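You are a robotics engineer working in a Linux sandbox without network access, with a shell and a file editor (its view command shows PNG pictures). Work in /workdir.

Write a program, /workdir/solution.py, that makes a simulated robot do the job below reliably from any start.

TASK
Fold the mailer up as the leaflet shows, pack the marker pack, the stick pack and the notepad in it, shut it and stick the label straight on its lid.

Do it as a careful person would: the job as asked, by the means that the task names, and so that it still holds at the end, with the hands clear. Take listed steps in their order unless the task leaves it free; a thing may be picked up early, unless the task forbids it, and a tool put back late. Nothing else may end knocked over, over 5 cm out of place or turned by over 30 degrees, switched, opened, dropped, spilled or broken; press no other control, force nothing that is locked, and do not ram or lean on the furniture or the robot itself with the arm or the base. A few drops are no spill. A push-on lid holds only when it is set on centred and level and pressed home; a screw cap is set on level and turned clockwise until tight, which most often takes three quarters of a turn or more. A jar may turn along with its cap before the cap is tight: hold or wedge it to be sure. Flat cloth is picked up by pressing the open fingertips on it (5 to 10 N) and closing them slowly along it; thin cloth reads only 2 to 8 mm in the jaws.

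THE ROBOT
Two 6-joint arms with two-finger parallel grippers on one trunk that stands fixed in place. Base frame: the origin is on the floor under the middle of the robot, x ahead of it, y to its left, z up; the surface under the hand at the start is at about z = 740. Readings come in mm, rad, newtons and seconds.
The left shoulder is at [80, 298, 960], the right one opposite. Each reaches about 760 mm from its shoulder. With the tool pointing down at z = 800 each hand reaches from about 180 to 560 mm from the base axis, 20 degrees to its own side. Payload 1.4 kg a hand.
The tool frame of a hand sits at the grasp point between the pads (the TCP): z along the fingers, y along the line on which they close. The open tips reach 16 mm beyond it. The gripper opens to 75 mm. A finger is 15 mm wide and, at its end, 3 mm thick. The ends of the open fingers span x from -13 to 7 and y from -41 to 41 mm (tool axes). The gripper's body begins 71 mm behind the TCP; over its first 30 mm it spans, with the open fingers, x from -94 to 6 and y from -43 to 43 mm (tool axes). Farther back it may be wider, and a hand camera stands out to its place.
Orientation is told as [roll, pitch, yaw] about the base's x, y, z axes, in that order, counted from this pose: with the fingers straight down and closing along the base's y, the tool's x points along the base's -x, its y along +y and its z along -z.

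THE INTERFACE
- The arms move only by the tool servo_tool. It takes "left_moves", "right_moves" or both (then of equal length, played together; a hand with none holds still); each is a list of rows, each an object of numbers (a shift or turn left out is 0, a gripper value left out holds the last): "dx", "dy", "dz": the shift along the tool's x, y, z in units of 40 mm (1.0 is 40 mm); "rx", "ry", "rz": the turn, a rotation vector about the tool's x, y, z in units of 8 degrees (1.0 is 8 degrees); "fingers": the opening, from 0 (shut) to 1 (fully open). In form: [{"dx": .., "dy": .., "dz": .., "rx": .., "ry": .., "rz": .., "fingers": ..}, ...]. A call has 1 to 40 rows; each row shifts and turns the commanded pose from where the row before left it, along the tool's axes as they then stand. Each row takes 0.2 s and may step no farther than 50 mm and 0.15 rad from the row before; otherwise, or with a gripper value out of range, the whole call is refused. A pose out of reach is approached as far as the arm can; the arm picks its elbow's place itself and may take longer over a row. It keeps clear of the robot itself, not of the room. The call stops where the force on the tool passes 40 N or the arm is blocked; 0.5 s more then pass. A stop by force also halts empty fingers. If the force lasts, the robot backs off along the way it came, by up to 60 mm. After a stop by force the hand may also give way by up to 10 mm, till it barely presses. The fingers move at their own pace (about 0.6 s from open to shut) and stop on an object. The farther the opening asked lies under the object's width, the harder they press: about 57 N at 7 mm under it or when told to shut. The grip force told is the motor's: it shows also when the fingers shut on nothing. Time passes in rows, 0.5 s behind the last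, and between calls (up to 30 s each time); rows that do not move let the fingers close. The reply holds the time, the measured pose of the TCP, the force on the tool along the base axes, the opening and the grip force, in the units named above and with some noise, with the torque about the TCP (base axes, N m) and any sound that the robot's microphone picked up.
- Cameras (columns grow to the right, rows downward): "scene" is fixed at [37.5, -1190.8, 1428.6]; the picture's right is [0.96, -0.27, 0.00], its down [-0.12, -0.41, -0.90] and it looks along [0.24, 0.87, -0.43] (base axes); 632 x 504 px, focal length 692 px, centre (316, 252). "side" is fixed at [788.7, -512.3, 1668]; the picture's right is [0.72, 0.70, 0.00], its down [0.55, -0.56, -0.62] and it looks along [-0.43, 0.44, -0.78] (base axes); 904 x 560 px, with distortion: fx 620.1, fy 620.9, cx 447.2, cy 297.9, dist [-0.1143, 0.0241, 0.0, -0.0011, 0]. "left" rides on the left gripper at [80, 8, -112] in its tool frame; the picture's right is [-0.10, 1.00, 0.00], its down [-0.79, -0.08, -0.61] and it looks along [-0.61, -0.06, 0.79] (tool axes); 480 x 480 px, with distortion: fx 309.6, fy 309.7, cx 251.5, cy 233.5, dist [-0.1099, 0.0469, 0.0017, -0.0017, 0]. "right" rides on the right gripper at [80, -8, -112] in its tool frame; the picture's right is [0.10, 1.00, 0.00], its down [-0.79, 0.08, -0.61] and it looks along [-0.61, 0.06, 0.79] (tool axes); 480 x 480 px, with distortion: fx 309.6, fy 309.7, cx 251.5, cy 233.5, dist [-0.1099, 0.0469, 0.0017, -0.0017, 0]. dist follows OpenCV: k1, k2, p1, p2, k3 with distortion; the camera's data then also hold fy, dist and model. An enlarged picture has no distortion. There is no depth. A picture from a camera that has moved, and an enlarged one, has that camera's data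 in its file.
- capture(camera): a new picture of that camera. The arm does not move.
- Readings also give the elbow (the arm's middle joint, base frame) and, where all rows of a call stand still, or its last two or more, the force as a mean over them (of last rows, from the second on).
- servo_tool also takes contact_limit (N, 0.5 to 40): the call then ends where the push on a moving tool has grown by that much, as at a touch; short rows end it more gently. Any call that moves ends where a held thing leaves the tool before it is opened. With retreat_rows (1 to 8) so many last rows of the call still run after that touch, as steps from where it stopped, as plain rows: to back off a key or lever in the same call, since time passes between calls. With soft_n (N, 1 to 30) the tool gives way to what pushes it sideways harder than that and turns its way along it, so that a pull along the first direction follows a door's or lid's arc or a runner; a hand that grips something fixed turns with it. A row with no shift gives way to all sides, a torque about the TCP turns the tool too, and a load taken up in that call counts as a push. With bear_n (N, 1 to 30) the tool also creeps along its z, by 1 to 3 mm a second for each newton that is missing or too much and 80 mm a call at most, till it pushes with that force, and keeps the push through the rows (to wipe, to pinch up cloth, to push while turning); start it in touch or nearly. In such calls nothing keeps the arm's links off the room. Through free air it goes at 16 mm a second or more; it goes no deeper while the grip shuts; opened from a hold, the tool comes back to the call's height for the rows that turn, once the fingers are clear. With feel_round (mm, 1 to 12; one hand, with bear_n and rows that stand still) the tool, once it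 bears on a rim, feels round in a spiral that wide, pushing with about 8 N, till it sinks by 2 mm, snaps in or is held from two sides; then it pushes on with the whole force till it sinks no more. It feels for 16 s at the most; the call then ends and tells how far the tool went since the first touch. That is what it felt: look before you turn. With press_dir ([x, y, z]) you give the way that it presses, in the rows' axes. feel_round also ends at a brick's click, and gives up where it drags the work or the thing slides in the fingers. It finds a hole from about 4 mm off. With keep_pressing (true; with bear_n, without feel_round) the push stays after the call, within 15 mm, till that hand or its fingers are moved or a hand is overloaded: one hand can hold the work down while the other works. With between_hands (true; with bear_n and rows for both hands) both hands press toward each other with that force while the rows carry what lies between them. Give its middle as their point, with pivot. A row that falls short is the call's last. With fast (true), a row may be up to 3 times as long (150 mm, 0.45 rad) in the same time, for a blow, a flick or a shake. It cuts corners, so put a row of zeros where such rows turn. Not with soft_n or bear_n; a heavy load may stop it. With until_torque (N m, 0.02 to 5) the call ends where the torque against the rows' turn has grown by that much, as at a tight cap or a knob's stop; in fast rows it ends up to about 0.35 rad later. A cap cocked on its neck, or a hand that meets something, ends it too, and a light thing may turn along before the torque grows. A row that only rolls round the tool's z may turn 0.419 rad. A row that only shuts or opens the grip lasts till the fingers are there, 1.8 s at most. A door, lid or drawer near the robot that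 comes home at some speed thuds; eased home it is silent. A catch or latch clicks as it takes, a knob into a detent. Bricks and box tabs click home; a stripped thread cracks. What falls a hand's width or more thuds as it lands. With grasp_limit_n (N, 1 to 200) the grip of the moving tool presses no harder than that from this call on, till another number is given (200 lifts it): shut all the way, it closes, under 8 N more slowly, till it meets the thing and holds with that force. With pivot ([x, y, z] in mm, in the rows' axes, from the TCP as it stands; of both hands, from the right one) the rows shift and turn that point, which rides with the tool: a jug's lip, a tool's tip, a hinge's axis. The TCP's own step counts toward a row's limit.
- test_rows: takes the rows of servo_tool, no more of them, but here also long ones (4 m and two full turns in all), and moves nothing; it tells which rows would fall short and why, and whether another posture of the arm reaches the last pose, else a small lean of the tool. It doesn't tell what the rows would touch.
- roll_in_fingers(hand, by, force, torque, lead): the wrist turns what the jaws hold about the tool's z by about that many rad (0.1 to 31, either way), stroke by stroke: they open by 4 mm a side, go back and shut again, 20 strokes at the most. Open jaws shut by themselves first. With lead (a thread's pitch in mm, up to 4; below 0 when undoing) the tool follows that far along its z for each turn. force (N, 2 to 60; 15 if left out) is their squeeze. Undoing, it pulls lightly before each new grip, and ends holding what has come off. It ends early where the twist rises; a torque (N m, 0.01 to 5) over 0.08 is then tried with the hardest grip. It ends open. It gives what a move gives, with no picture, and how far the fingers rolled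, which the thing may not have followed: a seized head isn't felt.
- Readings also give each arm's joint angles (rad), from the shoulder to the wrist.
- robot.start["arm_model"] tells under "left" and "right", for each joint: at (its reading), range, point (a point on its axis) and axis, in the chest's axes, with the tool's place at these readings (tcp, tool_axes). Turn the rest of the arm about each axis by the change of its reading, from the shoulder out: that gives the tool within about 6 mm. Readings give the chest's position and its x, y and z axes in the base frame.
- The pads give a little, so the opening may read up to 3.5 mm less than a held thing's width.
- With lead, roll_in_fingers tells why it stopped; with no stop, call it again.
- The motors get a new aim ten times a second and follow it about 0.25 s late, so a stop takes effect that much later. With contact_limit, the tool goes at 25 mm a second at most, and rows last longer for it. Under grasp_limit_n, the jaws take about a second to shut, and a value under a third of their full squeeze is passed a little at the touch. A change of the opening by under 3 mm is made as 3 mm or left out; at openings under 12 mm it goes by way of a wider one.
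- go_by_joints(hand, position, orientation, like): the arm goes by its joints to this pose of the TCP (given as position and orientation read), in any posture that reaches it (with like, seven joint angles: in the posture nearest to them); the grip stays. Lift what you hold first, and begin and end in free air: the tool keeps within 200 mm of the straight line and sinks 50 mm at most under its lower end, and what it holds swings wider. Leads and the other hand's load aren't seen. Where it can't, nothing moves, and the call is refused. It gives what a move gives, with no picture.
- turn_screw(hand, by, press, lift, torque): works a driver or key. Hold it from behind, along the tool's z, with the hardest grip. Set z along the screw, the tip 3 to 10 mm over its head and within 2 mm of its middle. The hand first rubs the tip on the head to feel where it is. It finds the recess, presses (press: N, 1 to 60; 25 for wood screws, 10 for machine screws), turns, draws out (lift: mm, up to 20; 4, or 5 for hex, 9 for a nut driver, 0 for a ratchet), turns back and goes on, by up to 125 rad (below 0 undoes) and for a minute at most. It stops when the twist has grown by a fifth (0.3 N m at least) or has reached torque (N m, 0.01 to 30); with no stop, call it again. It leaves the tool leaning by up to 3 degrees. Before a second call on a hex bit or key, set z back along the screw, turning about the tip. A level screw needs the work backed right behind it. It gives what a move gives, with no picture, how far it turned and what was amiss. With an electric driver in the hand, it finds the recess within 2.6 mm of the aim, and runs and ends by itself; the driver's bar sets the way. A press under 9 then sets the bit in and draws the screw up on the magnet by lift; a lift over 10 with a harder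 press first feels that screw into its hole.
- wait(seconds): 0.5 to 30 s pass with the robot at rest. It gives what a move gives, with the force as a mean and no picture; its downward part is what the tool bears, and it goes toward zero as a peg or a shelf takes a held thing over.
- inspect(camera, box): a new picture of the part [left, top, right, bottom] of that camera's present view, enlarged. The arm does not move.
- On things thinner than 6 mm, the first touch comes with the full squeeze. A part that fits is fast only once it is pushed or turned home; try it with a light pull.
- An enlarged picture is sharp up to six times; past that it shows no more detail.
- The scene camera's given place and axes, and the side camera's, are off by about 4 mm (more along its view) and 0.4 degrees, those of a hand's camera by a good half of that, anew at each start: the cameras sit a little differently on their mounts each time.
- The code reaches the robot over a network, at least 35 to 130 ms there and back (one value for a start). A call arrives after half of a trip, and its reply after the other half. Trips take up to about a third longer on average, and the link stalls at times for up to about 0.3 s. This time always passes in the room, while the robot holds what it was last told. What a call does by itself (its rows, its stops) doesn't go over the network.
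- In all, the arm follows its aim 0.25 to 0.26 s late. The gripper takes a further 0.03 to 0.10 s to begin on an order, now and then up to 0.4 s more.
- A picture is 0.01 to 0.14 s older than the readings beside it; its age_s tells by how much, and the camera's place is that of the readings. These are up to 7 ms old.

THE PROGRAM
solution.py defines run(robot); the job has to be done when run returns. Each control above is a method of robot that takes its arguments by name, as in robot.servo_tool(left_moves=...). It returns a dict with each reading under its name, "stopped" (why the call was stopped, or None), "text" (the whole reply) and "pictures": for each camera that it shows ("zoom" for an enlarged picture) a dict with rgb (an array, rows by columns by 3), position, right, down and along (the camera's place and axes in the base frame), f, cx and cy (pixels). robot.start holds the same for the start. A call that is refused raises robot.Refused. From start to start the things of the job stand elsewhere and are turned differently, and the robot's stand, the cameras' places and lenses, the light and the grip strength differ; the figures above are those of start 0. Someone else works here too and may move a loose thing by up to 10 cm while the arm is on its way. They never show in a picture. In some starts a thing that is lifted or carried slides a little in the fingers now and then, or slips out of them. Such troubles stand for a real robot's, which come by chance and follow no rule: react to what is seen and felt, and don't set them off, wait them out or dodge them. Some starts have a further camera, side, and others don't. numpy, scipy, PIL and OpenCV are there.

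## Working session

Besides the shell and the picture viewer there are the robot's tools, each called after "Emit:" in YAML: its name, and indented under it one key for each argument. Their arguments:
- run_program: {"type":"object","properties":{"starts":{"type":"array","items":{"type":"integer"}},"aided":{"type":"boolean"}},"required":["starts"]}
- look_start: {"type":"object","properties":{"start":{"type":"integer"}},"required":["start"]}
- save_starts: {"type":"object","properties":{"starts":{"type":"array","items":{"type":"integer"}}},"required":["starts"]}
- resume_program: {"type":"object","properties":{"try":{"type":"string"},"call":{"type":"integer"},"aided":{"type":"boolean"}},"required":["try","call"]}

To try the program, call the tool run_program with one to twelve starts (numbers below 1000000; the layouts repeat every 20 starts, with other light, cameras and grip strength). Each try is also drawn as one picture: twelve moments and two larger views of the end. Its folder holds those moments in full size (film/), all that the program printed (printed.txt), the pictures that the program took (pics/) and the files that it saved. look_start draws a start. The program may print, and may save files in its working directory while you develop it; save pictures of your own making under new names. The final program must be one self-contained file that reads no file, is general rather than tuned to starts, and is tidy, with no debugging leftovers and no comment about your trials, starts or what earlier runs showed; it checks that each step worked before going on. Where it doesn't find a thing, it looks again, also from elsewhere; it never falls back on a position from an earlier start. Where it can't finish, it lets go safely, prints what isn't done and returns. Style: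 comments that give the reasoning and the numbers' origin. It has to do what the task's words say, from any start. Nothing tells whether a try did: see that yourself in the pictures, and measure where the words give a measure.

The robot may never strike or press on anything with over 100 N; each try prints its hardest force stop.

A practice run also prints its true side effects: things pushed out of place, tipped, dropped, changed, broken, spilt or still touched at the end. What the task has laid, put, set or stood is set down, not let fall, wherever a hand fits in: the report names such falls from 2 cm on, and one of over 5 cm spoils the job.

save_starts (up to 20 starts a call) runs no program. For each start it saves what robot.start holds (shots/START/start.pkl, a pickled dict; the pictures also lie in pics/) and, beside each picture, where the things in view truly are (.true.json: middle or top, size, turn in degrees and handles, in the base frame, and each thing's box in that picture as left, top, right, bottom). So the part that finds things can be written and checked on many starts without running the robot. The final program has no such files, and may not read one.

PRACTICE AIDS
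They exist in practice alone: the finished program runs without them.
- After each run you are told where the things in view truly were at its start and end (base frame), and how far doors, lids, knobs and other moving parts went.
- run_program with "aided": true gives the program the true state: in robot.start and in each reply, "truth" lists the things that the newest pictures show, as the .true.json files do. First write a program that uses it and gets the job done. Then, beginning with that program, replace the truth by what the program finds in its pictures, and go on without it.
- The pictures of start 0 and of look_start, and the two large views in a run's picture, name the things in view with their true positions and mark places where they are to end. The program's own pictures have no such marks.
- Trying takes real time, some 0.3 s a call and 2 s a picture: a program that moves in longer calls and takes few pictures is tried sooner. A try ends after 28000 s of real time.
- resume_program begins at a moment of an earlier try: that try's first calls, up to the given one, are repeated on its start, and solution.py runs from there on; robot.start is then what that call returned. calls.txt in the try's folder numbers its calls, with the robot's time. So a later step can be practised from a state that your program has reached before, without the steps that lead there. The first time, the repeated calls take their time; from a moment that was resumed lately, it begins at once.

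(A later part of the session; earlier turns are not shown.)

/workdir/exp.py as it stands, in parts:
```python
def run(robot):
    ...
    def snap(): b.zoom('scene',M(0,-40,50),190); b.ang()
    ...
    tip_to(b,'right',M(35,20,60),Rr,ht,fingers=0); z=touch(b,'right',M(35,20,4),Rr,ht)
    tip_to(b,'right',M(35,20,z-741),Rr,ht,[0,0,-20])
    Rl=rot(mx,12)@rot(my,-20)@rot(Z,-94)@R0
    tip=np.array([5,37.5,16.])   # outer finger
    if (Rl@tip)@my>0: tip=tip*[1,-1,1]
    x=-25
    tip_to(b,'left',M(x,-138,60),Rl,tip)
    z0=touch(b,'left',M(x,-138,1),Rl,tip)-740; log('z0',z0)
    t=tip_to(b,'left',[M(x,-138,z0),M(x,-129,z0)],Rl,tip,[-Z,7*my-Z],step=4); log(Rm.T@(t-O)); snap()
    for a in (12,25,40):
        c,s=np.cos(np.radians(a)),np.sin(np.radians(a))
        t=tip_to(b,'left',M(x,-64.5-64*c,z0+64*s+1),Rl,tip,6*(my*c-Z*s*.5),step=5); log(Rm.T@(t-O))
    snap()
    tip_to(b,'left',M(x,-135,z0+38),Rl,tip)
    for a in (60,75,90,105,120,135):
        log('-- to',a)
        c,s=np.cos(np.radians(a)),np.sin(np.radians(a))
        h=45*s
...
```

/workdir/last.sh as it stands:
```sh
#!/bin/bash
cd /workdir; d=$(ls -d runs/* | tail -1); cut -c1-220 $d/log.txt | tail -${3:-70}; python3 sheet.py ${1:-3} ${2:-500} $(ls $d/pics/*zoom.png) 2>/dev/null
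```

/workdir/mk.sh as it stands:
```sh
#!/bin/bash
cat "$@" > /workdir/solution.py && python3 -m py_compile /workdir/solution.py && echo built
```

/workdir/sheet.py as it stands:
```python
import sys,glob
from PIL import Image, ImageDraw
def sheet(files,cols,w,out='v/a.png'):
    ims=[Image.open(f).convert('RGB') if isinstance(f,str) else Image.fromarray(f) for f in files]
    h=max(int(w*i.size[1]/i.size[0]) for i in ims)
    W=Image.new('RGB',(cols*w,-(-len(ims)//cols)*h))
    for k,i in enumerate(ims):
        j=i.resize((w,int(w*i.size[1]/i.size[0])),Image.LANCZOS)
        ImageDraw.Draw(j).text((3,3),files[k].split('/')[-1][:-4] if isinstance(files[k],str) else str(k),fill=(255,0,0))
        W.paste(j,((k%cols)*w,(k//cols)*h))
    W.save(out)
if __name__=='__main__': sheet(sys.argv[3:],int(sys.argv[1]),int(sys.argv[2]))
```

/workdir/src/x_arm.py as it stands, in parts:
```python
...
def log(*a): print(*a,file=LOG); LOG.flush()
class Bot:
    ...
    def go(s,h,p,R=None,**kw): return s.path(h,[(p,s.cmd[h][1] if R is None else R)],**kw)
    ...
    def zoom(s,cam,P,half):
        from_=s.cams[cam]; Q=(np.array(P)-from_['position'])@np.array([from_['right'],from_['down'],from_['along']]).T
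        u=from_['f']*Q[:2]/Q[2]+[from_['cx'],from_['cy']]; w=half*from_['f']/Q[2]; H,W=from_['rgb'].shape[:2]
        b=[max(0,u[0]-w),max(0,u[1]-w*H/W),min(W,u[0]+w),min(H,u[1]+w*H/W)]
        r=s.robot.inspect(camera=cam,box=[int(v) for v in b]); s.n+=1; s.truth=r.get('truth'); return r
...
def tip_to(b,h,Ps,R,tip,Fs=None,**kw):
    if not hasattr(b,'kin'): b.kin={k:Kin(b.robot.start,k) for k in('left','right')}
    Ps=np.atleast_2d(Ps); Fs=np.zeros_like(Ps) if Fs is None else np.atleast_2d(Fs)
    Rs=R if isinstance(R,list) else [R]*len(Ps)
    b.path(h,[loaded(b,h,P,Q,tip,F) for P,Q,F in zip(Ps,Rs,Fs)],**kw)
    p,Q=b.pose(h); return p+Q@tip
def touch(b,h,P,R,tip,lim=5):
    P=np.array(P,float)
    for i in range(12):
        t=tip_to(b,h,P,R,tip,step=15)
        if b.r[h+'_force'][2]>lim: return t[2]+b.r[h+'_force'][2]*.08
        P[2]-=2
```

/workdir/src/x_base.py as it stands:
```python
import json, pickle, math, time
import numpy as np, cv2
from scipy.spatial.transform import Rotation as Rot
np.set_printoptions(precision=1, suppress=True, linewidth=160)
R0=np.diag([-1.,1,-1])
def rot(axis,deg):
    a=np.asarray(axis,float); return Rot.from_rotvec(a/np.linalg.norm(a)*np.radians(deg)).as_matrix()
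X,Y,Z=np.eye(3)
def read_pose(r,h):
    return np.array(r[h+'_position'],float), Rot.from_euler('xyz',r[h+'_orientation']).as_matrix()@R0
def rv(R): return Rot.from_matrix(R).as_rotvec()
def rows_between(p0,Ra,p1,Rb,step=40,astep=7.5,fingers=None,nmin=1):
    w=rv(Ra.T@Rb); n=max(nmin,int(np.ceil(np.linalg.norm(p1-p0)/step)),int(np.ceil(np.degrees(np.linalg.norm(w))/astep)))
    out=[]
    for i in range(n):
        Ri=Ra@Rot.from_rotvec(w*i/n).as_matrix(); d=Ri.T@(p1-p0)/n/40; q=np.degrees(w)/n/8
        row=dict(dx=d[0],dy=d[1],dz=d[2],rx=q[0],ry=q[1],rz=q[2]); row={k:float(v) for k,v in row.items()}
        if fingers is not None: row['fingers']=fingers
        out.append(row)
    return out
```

```bash
cd /workdir; python3 - <<'E'
s=open('exp.py').read()
a=s.index("    t=tip_to(b,'left',[M(x,-138,z0)"); e=s.index("    for a in (12,25,40)")
s=s[:a]+"""    z0-=2
    t=tip_to(b,'left',M(x,-129,z0),Rl,tip,7*my-10*Z,step=6); log(Rm.T@(t-O))
    for n in (7,4,1,-2):
        t=tip_to(b,'left',M(x,-129,z0),Rl,tip,7*my-n*Z,step=.7); log(Rm.T@(t-O))
    snap()
"""+s[e:]
open('exp.py','w').write(s)
E
./mk.sh src/x_base.py src/x_kin.py src/x_arm.py exp.py
```

```text
built
```

Emit:
run_program:
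  starts: [19]
  aided: true

```text
start 19: the program ran to its end; ended at 94 s after 37 calls; force stops 0; side effects: wj mailer is still touched; picture: runs/013_start19/film.png
truly, at the start (base frame, mm): mailer middle [441.0, 41.0, 741.0], turned -94.0 degrees; marker pack middle [404.0, 420.0, 750.0], turned 45.0 degrees; mailer inside top [445.0, 41.0, 743.0], turned -94.0 degrees; stick pack middle [544.0, 448.0, 750.0], turned 0.0 degrees; notepad middle [583.0, 337.0, 749.0], turned 23.0 degrees; label middle [503.0, -336.0, 815.0], turned -74.0 degrees; mailer right front ear middle [337.0, -81.0, 741.0], turned to -0.0 degrees (shut 90.0, open 0.0); mailer front wall middle [345.0, 48.0, 741.0], turned to 0.0 degrees (shut 90.0, open 0.0); mailer right outer wall middle [432.0, -95.0, 741.0], turned to 0.0 degrees (shut 90.0, open 0.0); mailer right wall top middle [429.0, -131.0, 741.0], turned to 0.0 degrees (shut 90.0, open 0.0); mailer right inner wall middle [427.0, -166.0, 741.0], turned to 0.0 degrees (shut 90.0, open 0.0); mailer left front ear middle [355.0, 176.0, 741.0], turned to -0.0 degrees (shut 90.0, open 0.0); mailer right back ear middle [527.0, -94.0, 741.0], turned to 0.0 degrees (shut 90.0, open 0.0); mailer back wall middle [538.0, 34.0, 741.0], turned to -0.0 degrees (shut 90.0, open 0.0); mailer left outer wall middle [451.0, 177.0, 741.0], turned to 0.0 degrees (shut 90.0, open 0.0); mailer left wall top middle [453.0, 212.0, 741.0], turned to 0.0 degrees (shut 90.0, open 0.0)
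truly, at the end (base frame, mm): mailer middle [443.0, 41.0, 741.0], turned -94.0 degrees; marker pack middle [404.0, 420.0, 750.0], turned 45.0 degrees; mailer inside top [447.0, 41.0, 743.0], turned -94.0 degrees; stick pack middle [544.0, 448.0, 750.0], turned 0.0 degrees; notepad middle [583.0, 337.0, 749.0], turned 23.0 degrees; label middle [503.0, -336.0, 815.0], turned -74.0 degrees; mailer front wall middle [347.0, 49.0, 741.0], turned to 0.0 degrees (shut 90.0, open 0.0); mailer back wall middle [539.0, 34.0, 742.0], turned to 0.0 degrees (shut 90.0, open 0.0); mailer right outer wall middle [432.0, -94.0, 742.0], turned to 0.0 degrees (shut 90.0, open 0.0); mailer left front ear middle [358.0, 177.0, 742.0], turned to 0.0 degrees (shut 90.0, open 0.0); mailer right back ear middle [528.0, -94.0, 742.0], turned to 0.0 degrees (shut 90.0, open 0.0); mailer right wall top middle [430.0, -130.0, 742.0], turned to -0.0 degrees (shut 90.0, open 0.0); mailer right front ear middle [338.0, -80.0, 742.0], turned to 0.0 degrees (shut 90.0, open 0.0); mailer left outer wall middle [453.0, 177.0, 742.0], turned to 0.0 degrees (shut 90.0, open 0.0); mailer right inner wall middle [427.0, -165.0, 742.0], turned to -0.0 degrees (shut 90.0, open 0.0); mailer lid middle [634.0, 27.0, 742.0], turned to -0.0 degrees (shut 90.0, open 0.0)
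truly, parts that move: mailer right front ear turns from 90 (shut) to 0 (open) degrees: -0 at the start, -0 to -0 on the way, 0 at the end; mailer front wall turns from 90 (shut) to 0 (open) degrees: 0 at the start, 0 to 7.4 on the way, 0 at the end; mailer right outer wall turns from 90 (shut) to 0 (open) degrees: 0 at the start, 0 to 0 on the way, 0 at the end; mailer right wall top turns from 90 (shut) to 0 (open) degrees: 0 at the start, 0 to 0 on the way, -0 at the end; mailer right inner wall turns from 90 (shut) to 0 (open) degrees: 0 at the start, 0 to 0 on the way, -0 at the end; mailer left front ear turns from 90 (shut) to 0 (open) degrees: -0 at the start, -0 to -0 on the way, 0 at the end; mailer right back ear turns from 90 (shut) to 0 (open) degrees: 0 at the start, 0 to 0 on the way, 0 at the end; mailer back wall turns from 90 (shut) to 0 (open) degrees: -0 at the start, -0 to -0 on the way, 0 at the end
```

```bash
/workdir/last.sh 3 450 | tail -n +6
```

```text
      >  [(442, 42, 741, -94, 0)]
#5  r t7.1 p(455,-5,757) e(3,28,27) r(9,2,-1) F(1,-1,21) o0.0  
#6  l t10.5 p(337,80,825) e(-1,6,1) r(1,1,2) F(-2,1,0) o75.0  
#7  l t11.8 p(337,77,767) e(-1,3,2) r(1,0,1) F(0,1,1) o75.0  
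#8  l t12.6 p(339,76,767) e(1,2,4) r(0,0,1) F(-1,2,9) o74.9  
z0 3.6457321506374
#9  l t14.3 p(343,78,766) e(-27,5,-5) r(0,7,2) F(-10,2,16) o75.0  
[ -29.5 -133.7    2.2]
#10  l t16.1 p(344,78,766) e(-29,7,-7) r(1,8,1) F(-8,1,14) o75.0  
[ -29.4 -133.3    2.4]
#11  l t17.9 p(344,77,766) e(-31,9,-9) r(1,8,1) F(-9,2,11) o75.0  
[ -29.  -132.9    2.6]
#12  l t19.6 p(344,77,767) e(-33,11,-11) r(2,9,1) F(-7,1,9) o75.0  
[ -28.8 -132.8    3. ]
#13  l t21.4 p(353,75,770) e(-26,11,-10) r(2,7,1) F(-7,1,2) o75.0  
      >  [(442, 41, 741, -94, 0)]
[ -27.5 -122.3    4.5]
#15  l t22.6 p(354,75,778) e(-20,8,-12) r(1,5,1) F(-5,1,-4) o75.0  
      > FW=7 [(442, 41, 741, -94, 0)]
[ -27.1 -121.9   13.4]
#16  l t23.8 p(376,67,801) e(0,-1,-2) r(-1,0,1) F(1,0,-3) o75.0  
      >  [(443, 41, 741, -94, 0)]
[-20.4 -97.2  33.3]
#17  l t24.9 p(382,68,813) e(0,-1,-1) r(0,0,1) F(-1,-1,-3) o75.0  
[-22.2 -91.8  45.7]
#19  l t25.9 p(345,73,806) e(4,-1,2) r(0,-1,-1) F(3,-1,-2) o75.0  
-- to 60
#20  l t27.7 p(384,72,806) e(3,1,3) r(0,-1,1) F(-3,1,1) o75.0  
#21  l t29.2 p(339,75,792) e(-2,1,-2) r(0,1,-1) F(3,-3,-2) o75.0  
-- to 75
#22  l t31.0 p(395,70,810) e(3,0,3) r(0,-1,1) F(-3,2,1) o75.0  
#23  l t32.5 p(338,76,793) e(-3,2,-1) r(0,1,0) F(3,-2,-1) o75.0  
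-- to 90
#24  l t34.5 p(415,70,812) e(3,1,3) r(0,-1,1) F(-4,2,0) o75.0  
#26  l t36.3 p(339,76,794) e(-2,2,0) r(0,1,0) F(2,-3,-2) o75.0  
-- to 105
#27  l t38.5 p(429,68,811) e(5,-1,3) r(0,-1,1) F(-4,2,0) o75.0  
#28  l t40.4 p(339,76,793) e(-2,2,-1) r(0,1,0) F(4,-2,-2) o75.0  
-- to 120
#29  l t42.8 p(438,67,808) e(4,-1,5) r(0,-1,1) F(-3,2,0) o75.0  
#31  l t45.0 p(340,76,794) e(-1,2,0) r(0,1,-1) F(2,-2,-1) o75.0  
-- to 135
#32  l t47.3 p(447,65,801) e(3,-1,5) r(0,-1,1) F(-3,1,1) o75.0  
#33  l t49.5 p(339,75,794) e(-3,1,0) r(0,1,0) F(3,-2,-2) o75.0  
      >  [(443, 41, 741, -94, 0)]
      >  [(443, 41, 741, -94, 0)]
      >  [(443, 41, 741, -94, 0)]
```

```bash
cd /workdir
cat > exp.py <<'E'
def run(robot):
    b=Bot(robot); b.cams=robot.start['pictures']
    Rm=rot(Z,-94); O=np.array([441,41,740.]); M=lambda x,y,z:O+Rm@[x,y,z]
    mx,my=Rm[:,0],Rm[:,1]
    def snap(): b.zoom('scene',M(0,-40,50),190); b.ang()
    def ang(n): return [t['now'] for t in b.truth if t['name']=='mailer '+n][0]
    b.go('left',[300,300,930],R0)
    Rr=rot(my,25)@rot(Z,-4)@R0; ht=np.array([0,0,16.])
    tip_to(b,'right',M(55,20,60),Rr,ht,fingers=0); z=touch(b,'right',M(55,20,4),Rr,ht)
    tip_to(b,'right',M(55,20,z-741),Rr,ht,[0,0,-25])
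    Rl=rot(mx,6)@rot(Z,-94)@R0
    tip=np.array([0,37.5,16.])   # outer finger
    if (Rl@tip)@my>0: tip=tip*[1,-1,1]
    x=-50
    tip_to(b,'left',M(x,-138,60),Rl,tip)
    z0=touch(b,'left',M(x,-138,1),Rl,tip)-740; log('z0',z0)
    t=tip_to(b,'left',M(x,-129,z0),Rl,tip,7*my-7*Z,step=6); log(Rm.T@(t-O))
    for n in (2,-2):
        t=tip_to(b,'left',M(x,-129,z0),Rl,tip,7*my-n*Z,step=.7); log(Rm.T@(t-O))
    snap()
    for a in (12,25,40):
        c,s=np.cos(np.radians(a)),np.sin(np.radians(a))
        t=tip_to(b,'left',M(x,-64.5-64*c,z0+64*s+1),Rl,tip,7*(my*c-Z*s*.5),step=5); log(Rm.T@(t-O))
    snap()
    if ang('front wall')<20: return
    tip_to(b,'left',M(x,-135,z0+38),Rl,tip)
    for a in (60,75,90,105,120,135):
        log('-- to',a)
        c,s=np.cos(np.radians(a)),np.sin(np.radians(a))
        h=45*s
        tip_to(b,'left',[M(x,-135,20),M(x,-105,min(h,38)),M(x,-64-45*c-(8 if a<80 else 0),h)],Rl,tip,step=15)
        if a in(90,120): snap()
        tip_to(b,'left',[M(x,-90,40),M(x,-135,30)],Rl,tip,step=15)
    for t in (3,10,30): b.truth=robot.wait(seconds=t)['truth']; b.last=0; b.ang()
    snap()
E
./mk.sh src/x_base.py src/x_kin.py src/x_arm.py exp.py
```

```text
built
```

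Emit:
run_program:
  starts: [19]
  aided: true

```text
start 19: the program ran to its end; ended at 21 s after 17 calls; force stops 0; side effects: wj mailer is still touched; picture: runs/014_start19/film.png
truly, at the start (base frame, mm): mailer middle [441.0, 41.0, 741.0], turned -94.0 degrees; marker pack middle [404.0, 420.0, 750.0], turned 45.0 degrees; mailer inside top [445.0, 41.0, 743.0], turned -94.0 degrees; stick pack middle [544.0, 448.0, 750.0], turned 0.0 degrees; notepad middle [583.0, 337.0, 749.0], turned 23.0 degrees; label middle [503.0, -336.0, 815.0], turned -74.0 degrees; mailer right front ear middle [337.0, -81.0, 741.0], turned to -0.0 degrees (shut 90.0, open 0.0); mailer front wall middle [345.0, 48.0, 741.0], turned to 0.0 degrees (shut 90.0, open 0.0); mailer right outer wall middle [432.0, -95.0, 741.0], turned to 0.0 degrees (shut 90.0, open 0.0); mailer right wall top middle [429.0, -131.0, 741.0], turned to 0.0 degrees (shut 90.0, open 0.0); mailer right inner wall middle [427.0, -166.0, 741.0], turned to 0.0 degrees (shut 90.0, open 0.0); mailer left front ear middle [355.0, 176.0, 741.0], turned to -0.0 degrees (shut 90.0, open 0.0); mailer right back ear middle [527.0, -94.0, 741.0], turned to 0.0 degrees (shut 90.0, open 0.0); mailer back wall middle [538.0, 34.0, 741.0], turned to -0.0 degrees (shut 90.0, open 0.0); mailer left outer wall middle [451.0, 177.0, 741.0], turned to 0.0 degrees (shut 90.0, open 0.0); mailer left wall top middle [453.0, 212.0, 741.0], turned to 0.0 degrees (shut 90.0, open 0.0)
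truly, at the end (base frame, mm): mailer middle [443.0, 41.0, 741.0], turned -95.0 degrees; marker pack middle [404.0, 420.0, 750.0], turned 45.0 degrees; mailer inside top [447.0, 41.0, 743.0], turned -95.0 degrees; stick pack middle [544.0, 448.0, 750.0], turned 0.0 degrees; notepad middle [583.0, 337.0, 749.0], turned 23.0 degrees; label middle [503.0, -336.0, 815.0], turned -74.0 degrees; mailer right outer wall middle [432.0, -95.0, 742.0], turned to 0.1 degrees (shut 90.0, open 0.0); mailer front wall middle [347.0, 49.0, 742.0], turned to 0.3 degrees (shut 90.0, open 0.0); mailer right back ear middle [527.0, -95.0, 742.0], turned to 0.0 degrees (shut 90.0, open 0.0); mailer back wall middle [540.0, 33.0, 742.0], turned to 0.0 degrees (shut 90.0, open 0.0); mailer left front ear middle [359.0, 177.0, 742.0], turned to 0.0 degrees (shut 90.0, open 0.0); mailer right wall top middle [429.0, -130.0, 742.0], turned to -0.0 degrees (shut 90.0, open 0.0); mailer left outer wall middle [455.0, 176.0, 742.0], turned to 0.0 degrees (shut 90.0, open 0.0); mailer right front ear middle [338.0, -79.0, 742.0], turned to 0.0 degrees (shut 90.0, open 0.0); mailer right inner wall middle [426.0, -165.0, 742.0], turned to -0.0 degrees (shut 90.0, open 0.0); mailer left wall top middle [458.0, 212.0, 742.0], turned to -0.0 degrees (shut 90.0, open 0.0)
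truly, parts that move: mailer right front ear turns from 90 (shut) to 0 (open) degrees: -0 at the start, -0 to -0 on the way, 0 at the end; mailer front wall turns from 90 (shut) to 0 (open) degrees: 0 at the start, 0 to 0.3 on the way, 0.3 at the end; mailer right outer wall turns from 90 (shut) to 0 (open) degrees: 0 at the start, 0 to 0.1 on the way, 0.1 at the end; mailer right wall top turns from 90 (shut) to 0 (open) degrees: 0 at the start, 0 to 0 on the way, -0 at the end; mailer right inner wall turns from 90 (shut) to 0 (open) degrees: 0 at the start, 0 to 0 on the way, -0 at the end; mailer left front ear turns from 90 (shut) to 0 (open) degrees: -0 at the start, -0 to -0 on the way, 0 at the end; mailer right back ear turns from 90 (shut) to 0 (open) degrees: 0 at the start, 0 to 0 on the way, 0 at the end; mailer back wall turns from 90 (shut) to 0 (open) degrees: -0 at the start, -0 to -0 on the way, 0 at the end
```

```bash
/workdir/last.sh 3 450 | tail -n +7 | sed 's/o75.0//; s/\[(.*//'
```

```text
      >  
#5  r t6.8 p(453,-26,756) e(3,30,28) r(10,2,-2) F(-2,-2,26) o0.0  
#6  l t9.9 p(340,100,821) e(-3,2,1) r(0,1,2) F(-3,2,0)   
#7  l t11.3 p(341,99,764) e(-2,1,3) r(0,1,1) F(0,1,1)   
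#8  l t12.1 p(342,97,761) e(0,-1,2) r(0,0,1) F(-1,1,2)   
#9  l t12.8 p(343,98,761) e(0,0,4) r(0,0,1) F(0,0,7)   
z0 1.5243862651382187
#10  l t14.8 p(356,97,762) e(-24,11,-3) r(2,6,2) F(-9,3,5)   
[ -50.  -124.3    1.6]
#11  l t16.3 p(356,97,762) e(-24,9,-5) r(1,6,2) F(-3,-3,4)   
[ -49.9 -124.1    2.1]
#12  l t17.7 p(356,97,763) e(-24,8,-6) r(1,6,2) F(-4,-2,-2)   
      >  
[ -50.  -123.9    2.5]
#14  l t18.9 p(373,91,778) e(-8,3,-3) r(0,2,1) F(0,-1,-1)   
      >  
[ -45.3 -105.    15.9]
#15  l t20.0 p(383,86,792) e(0,-2,-3) r(0,0,1) F(0,0,-2)   
[-41.2 -93.9  28. ]
#16  l t21.2 p(390,89,805) e(1,0,-2) r(0,0,1) F(1,0,-2)   
[-44.3 -88.1  41.8]
```

```bash
cd /workdir
cat > exp.py <<'E'
def run(robot):
    b=Bot(robot); b.cams=robot.start['pictures']
    Rm=rot(Z,-94); O=np.array([441,41,740.]); M=lambda x,y,z:O+Rm@[x,y,z]
    mx,my=Rm[:,0],Rm[:,1]
    def snap(): b.zoom('side',M(-110,-60,30),120); b.ang()
    def ang(n): return [t['now'] for t in b.truth if t['name']=='mailer '+n][0]
    b.go('left',[300,300,930],R0)
    Rr=rot(my,25)@rot(Z,-4)@R0; ht=np.array([0,0,16.])
    tip_to(b,'right',M(55,0,60),Rr,ht,fingers=0); z=touch(b,'right',M(55,0,4),Rr,ht)
    tip_to(b,'right',M(55,0,z-741),Rr,ht,[0,0,-25])
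    Rl=rot(my,-10)@rot(Z,-4)@R0
    tip=np.array([0,37.5,16.])   # outer finger
    y=-92
    tip_to(b,'left',M(-170,y,60),Rl,tip)
    z0=touch(b,'left',M(-170,y,1),Rl,tip)-740; log('z0',z0)
    t=tip_to(b,'left',M(-160,y,z0),Rl,tip,8*mx-7*Z,step=6); log(Rm.T@(t-O))
    for n in (-2,):
        t=tip_to(b,'left',M(-160,y,z0),Rl,tip,8*mx-n*Z,step=.7); log(Rm.T@(t-O))
    snap()
    for a in (10,20,35,50):
        c,s=np.cos(np.radians(a)),np.sin(np.radians(a))
        t=tip_to(b,'left',M(-100.5-60*c,y,z0+60*s+1),Rl,tip,8*(mx*c-Z*s*.5),step=5); log(Rm.T@(t-O))
    snap()
    if ang('left front ear')<20: return
    tip_to(b,'left',M(-170,y,z0+38),Rl,tip)
    for a in (75,90,105,120,140):
        log('-- to',a)
        c,s=np.cos(np.radians(a)),np.sin(np.radians(a))
        h=42*s
        tip_to(b,'left',[M(-165,y,20),M(-140,y,min(h,38)),M(-100-42*c-(6 if a<80 else 0),y,h)],Rl,tip,step=15)
        if a in(90,120): snap()
        if a==105: robot.wait(seconds=10); log('held')
        tip_to(b,'left',[M(-125,y,40),M(-165,y,30)],Rl,tip,step=15)
    for t in (3,10,30): b.truth=robot.wait(seconds=t)['truth']; b.last=0; b.ang()
    snap()
E
./mk.sh src/x_base.py src/x_kin.py src/x_arm.py exp.py
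```

```text
built
```

Emit:
run_program:
  starts: [19]
  aided: true

```text
start 19: the program ran to its end; ended at 95 s after 36 calls; force stops 0; side effects: wj mailer is still touched; picture: runs/015_start19/film.png
truly, at the start (base frame, mm): mailer middle [441.0, 41.0, 741.0], turned -94.0 degrees; marker pack middle [404.0, 420.0, 750.0], turned 45.0 degrees; mailer inside top [445.0, 41.0, 743.0], turned -94.0 degrees; stick pack middle [544.0, 448.0, 750.0], turned 0.0 degrees; notepad middle [583.0, 337.0, 749.0], turned 23.0 degrees; label middle [503.0, -336.0, 815.0], turned -74.0 degrees; mailer right front ear middle [337.0, -81.0, 741.0], turned to -0.0 degrees (shut 90.0, open 0.0); mailer front wall middle [345.0, 48.0, 741.0], turned to 0.0 degrees (shut 90.0, open 0.0); mailer right outer wall middle [432.0, -95.0, 741.0], turned to 0.0 degrees (shut 90.0, open 0.0); mailer right wall top middle [429.0, -131.0, 741.0], turned to 0.0 degrees (shut 90.0, open 0.0); mailer right inner wall middle [427.0, -166.0, 741.0], turned to 0.0 degrees (shut 90.0, open 0.0); mailer left front ear middle [355.0, 176.0, 741.0], turned to -0.0 degrees (shut 90.0, open 0.0); mailer right back ear middle [527.0, -94.0, 741.0], turned to 0.0 degrees (shut 90.0, open 0.0); mailer back wall middle [538.0, 34.0, 741.0], turned to -0.0 degrees (shut 90.0, open 0.0); mailer left outer wall middle [451.0, 177.0, 741.0], turned to 0.0 degrees (shut 90.0, open 0.0); mailer left wall top middle [453.0, 212.0, 741.0], turned to 0.0 degrees (shut 90.0, open 0.0)
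truly, at the end (base frame, mm): mailer middle [441.0, 41.0, 741.0], turned -94.0 degrees; marker pack middle [404.0, 420.0, 750.0], turned 45.0 degrees; mailer inside top [445.0, 41.0, 743.0], turned -94.0 degrees; stick pack middle [544.0, 448.0, 750.0], turned 0.0 degrees; notepad middle [583.0, 337.0, 749.0], turned 23.0 degrees; label middle [503.0, -336.0, 815.0], turned -74.0 degrees; mailer left front ear middle [355.0, 175.0, 751.0], turned to 19.3 degrees (shut 90.0, open 0.0); mailer right outer wall middle [432.0, -95.0, 741.0], turned to 0.0 degrees (shut 90.0, open 0.0); mailer left outer wall middle [451.0, 177.0, 741.0], turned to -0.0 degrees (shut 90.0, open 0.0); mailer right wall top middle [429.0, -130.0, 741.0], turned to -0.0 degrees (shut 90.0, open 0.0); mailer left wall top middle [453.0, 212.0, 741.0], turned to -0.0 degrees (shut 90.0, open 0.0); mailer right front ear middle [337.0, -81.0, 741.0], turned to 0.0 degrees (shut 90.0, open 0.0); mailer front wall middle [345.0, 48.0, 741.0], turned to 0.0 degrees (shut 90.0, open 0.0); mailer right back ear middle [527.0, -94.0, 741.0], turned to 0.0 degrees (shut 90.0, open 0.0); mailer back wall middle [538.0, 34.0, 741.0], turned to 0.0 degrees (shut 90.0, open 0.0); mailer left inner wall middle [456.0, 248.0, 741.0], turned to 0.0 degrees (shut 90.0, open 0.0)
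truly, parts that move: mailer right front ear turns from 90 (shut) to 0 (open) degrees: -0 at the start, -0 to -0 on the way, 0 at the end; mailer front wall turns from 90 (shut) to 0 (open) degrees: 0 at the start, 0 to 0 on the way, 0 at the end; mailer right outer wall turns from 90 (shut) to 0 (open) degrees: 0 at the start, 0 to 0 on the way, 0 at the end; mailer right wall top turns from 90 (shut) to 0 (open) degrees: 0 at the start, 0 to 0 on the way, -0 at the end; mailer right inner wall turns from 90 (shut) to 0 (open) degrees: 0 at the start, 0 to 0 on the way, -0 at the end; mailer left front ear turns from 90 (shut) to 0 (open) degrees: -0 at the start, -0 to 47.6 on the way, 19.3 at the end; mailer right back ear turns from 90 (shut) to 0 (open) degrees: 0 at the start, 0 to 0 on the way, 0 at the end; mailer back wall turns from 90 (shut) to 0 (open) degrees: -0 at the start, -0 to -0 on the way, 0 at the end
```

```bash
/workdir/last.sh 3 450 | tail -n +7 | sed 's/o75.0//; s/\[(.*//'
```

```text
#6  l t8.3 p(356,188,823) e(-3,5,1) r(1,0,-1) F(-3,0,0)   
#7  l t9.7 p(359,186,767) e(0,3,4) r(1,0,0) F(-1,1,1)   
#8  l t10.4 p(360,185,764) e(1,2,3) r(1,0,0) F(0,0,2)   
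#9  l t11.2 p(360,185,762) e(1,2,2) r(1,0,0) F(-1,0,5)   
#10  l t12.0 p(359,185,761) e(1,2,4) r(1,0,0) F(0,1,7)   
z0 -0.1237386657545585
#11  l t13.7 p(359,168,762) e(-3,19,-2) r(6,0,-1) F(-2,8,6)   
[-154.8  -91.2   -0.4]
#12  l t15.7 p(359,168,764) e(0,19,-5) r(5,-1,-1) F(2,5,0)   
[-154.8  -91.     0.5]
#14  l t16.9 p(359,167,772) e(0,18,-6) r(5,0,-1) F(1,6,-2)   
      > LFE=8 
[-153.8  -90.8    9.4]
#15  l t17.8 p(359,165,781) e(-1,18,-7) r(5,-1,-1) F(1,7,-2)   
      > LFE=17 
[-152.   -90.8   18.3]
#16  l t19.0 p(358,159,796) e(-1,16,-5) r(4,0,-1) F(1,4,0)   
      > LFE=33 
[-145.5  -91.1   33.1]
#17  l t20.1 p(357,149,808) e(-2,12,-3) r(3,0,-1) F(2,5,1)   
      > LFE=48 
[-135.5  -91.2   44.8]
#19  l t21.1 p(356,180,801) e(-3,-3,1) r(-1,1,1) F(3,0,-2)   
      > LFE=19 
-- to 75
#20  l t23.1 p(356,130,804) e(1,0,1) r(-1,-1,-1) F(-4,2,1)   
#21  l t24.4 p(357,177,792) e(-1,-1,0) r(0,1,1) F(2,0,0)   
-- to 90
#22  l t26.4 p(354,113,805) e(0,-1,1) r(-1,-1,-1) F(-3,1,0)   
#24  l t28.0 p(356,178,792) e(-3,0,0) r(0,1,1) F(4,-1,-2)   
-- to 105
#25  l t30.2 p(354,103,803) e(1,1,1) r(-1,-1,-1) F(-4,1,0)   
held
#26  l t42.5 p(356,179,793) e(-2,1,0) r(1,1,1) F(3,-1,-1)   
-- to 120
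#27  l t44.6 p(354,92,800) e(2,0,1) r(-1,-1,-1) F(-4,3,2)   
#29  l t46.7 p(356,180,792) e(-3,2,-1) r(1,1,1) F(3,-1,-1)   
-- to 140
#30  l t48.8 p(352,81,792) e(1,0,2) r(-1,-1,-1) F(-4,2,2)   
#31  l t50.8 p(357,180,792) e(-2,2,0) r(1,1,1) F(3,-2,-2)   
      > LFE=19 
      > LFE=19 
      > LFE=19 
```

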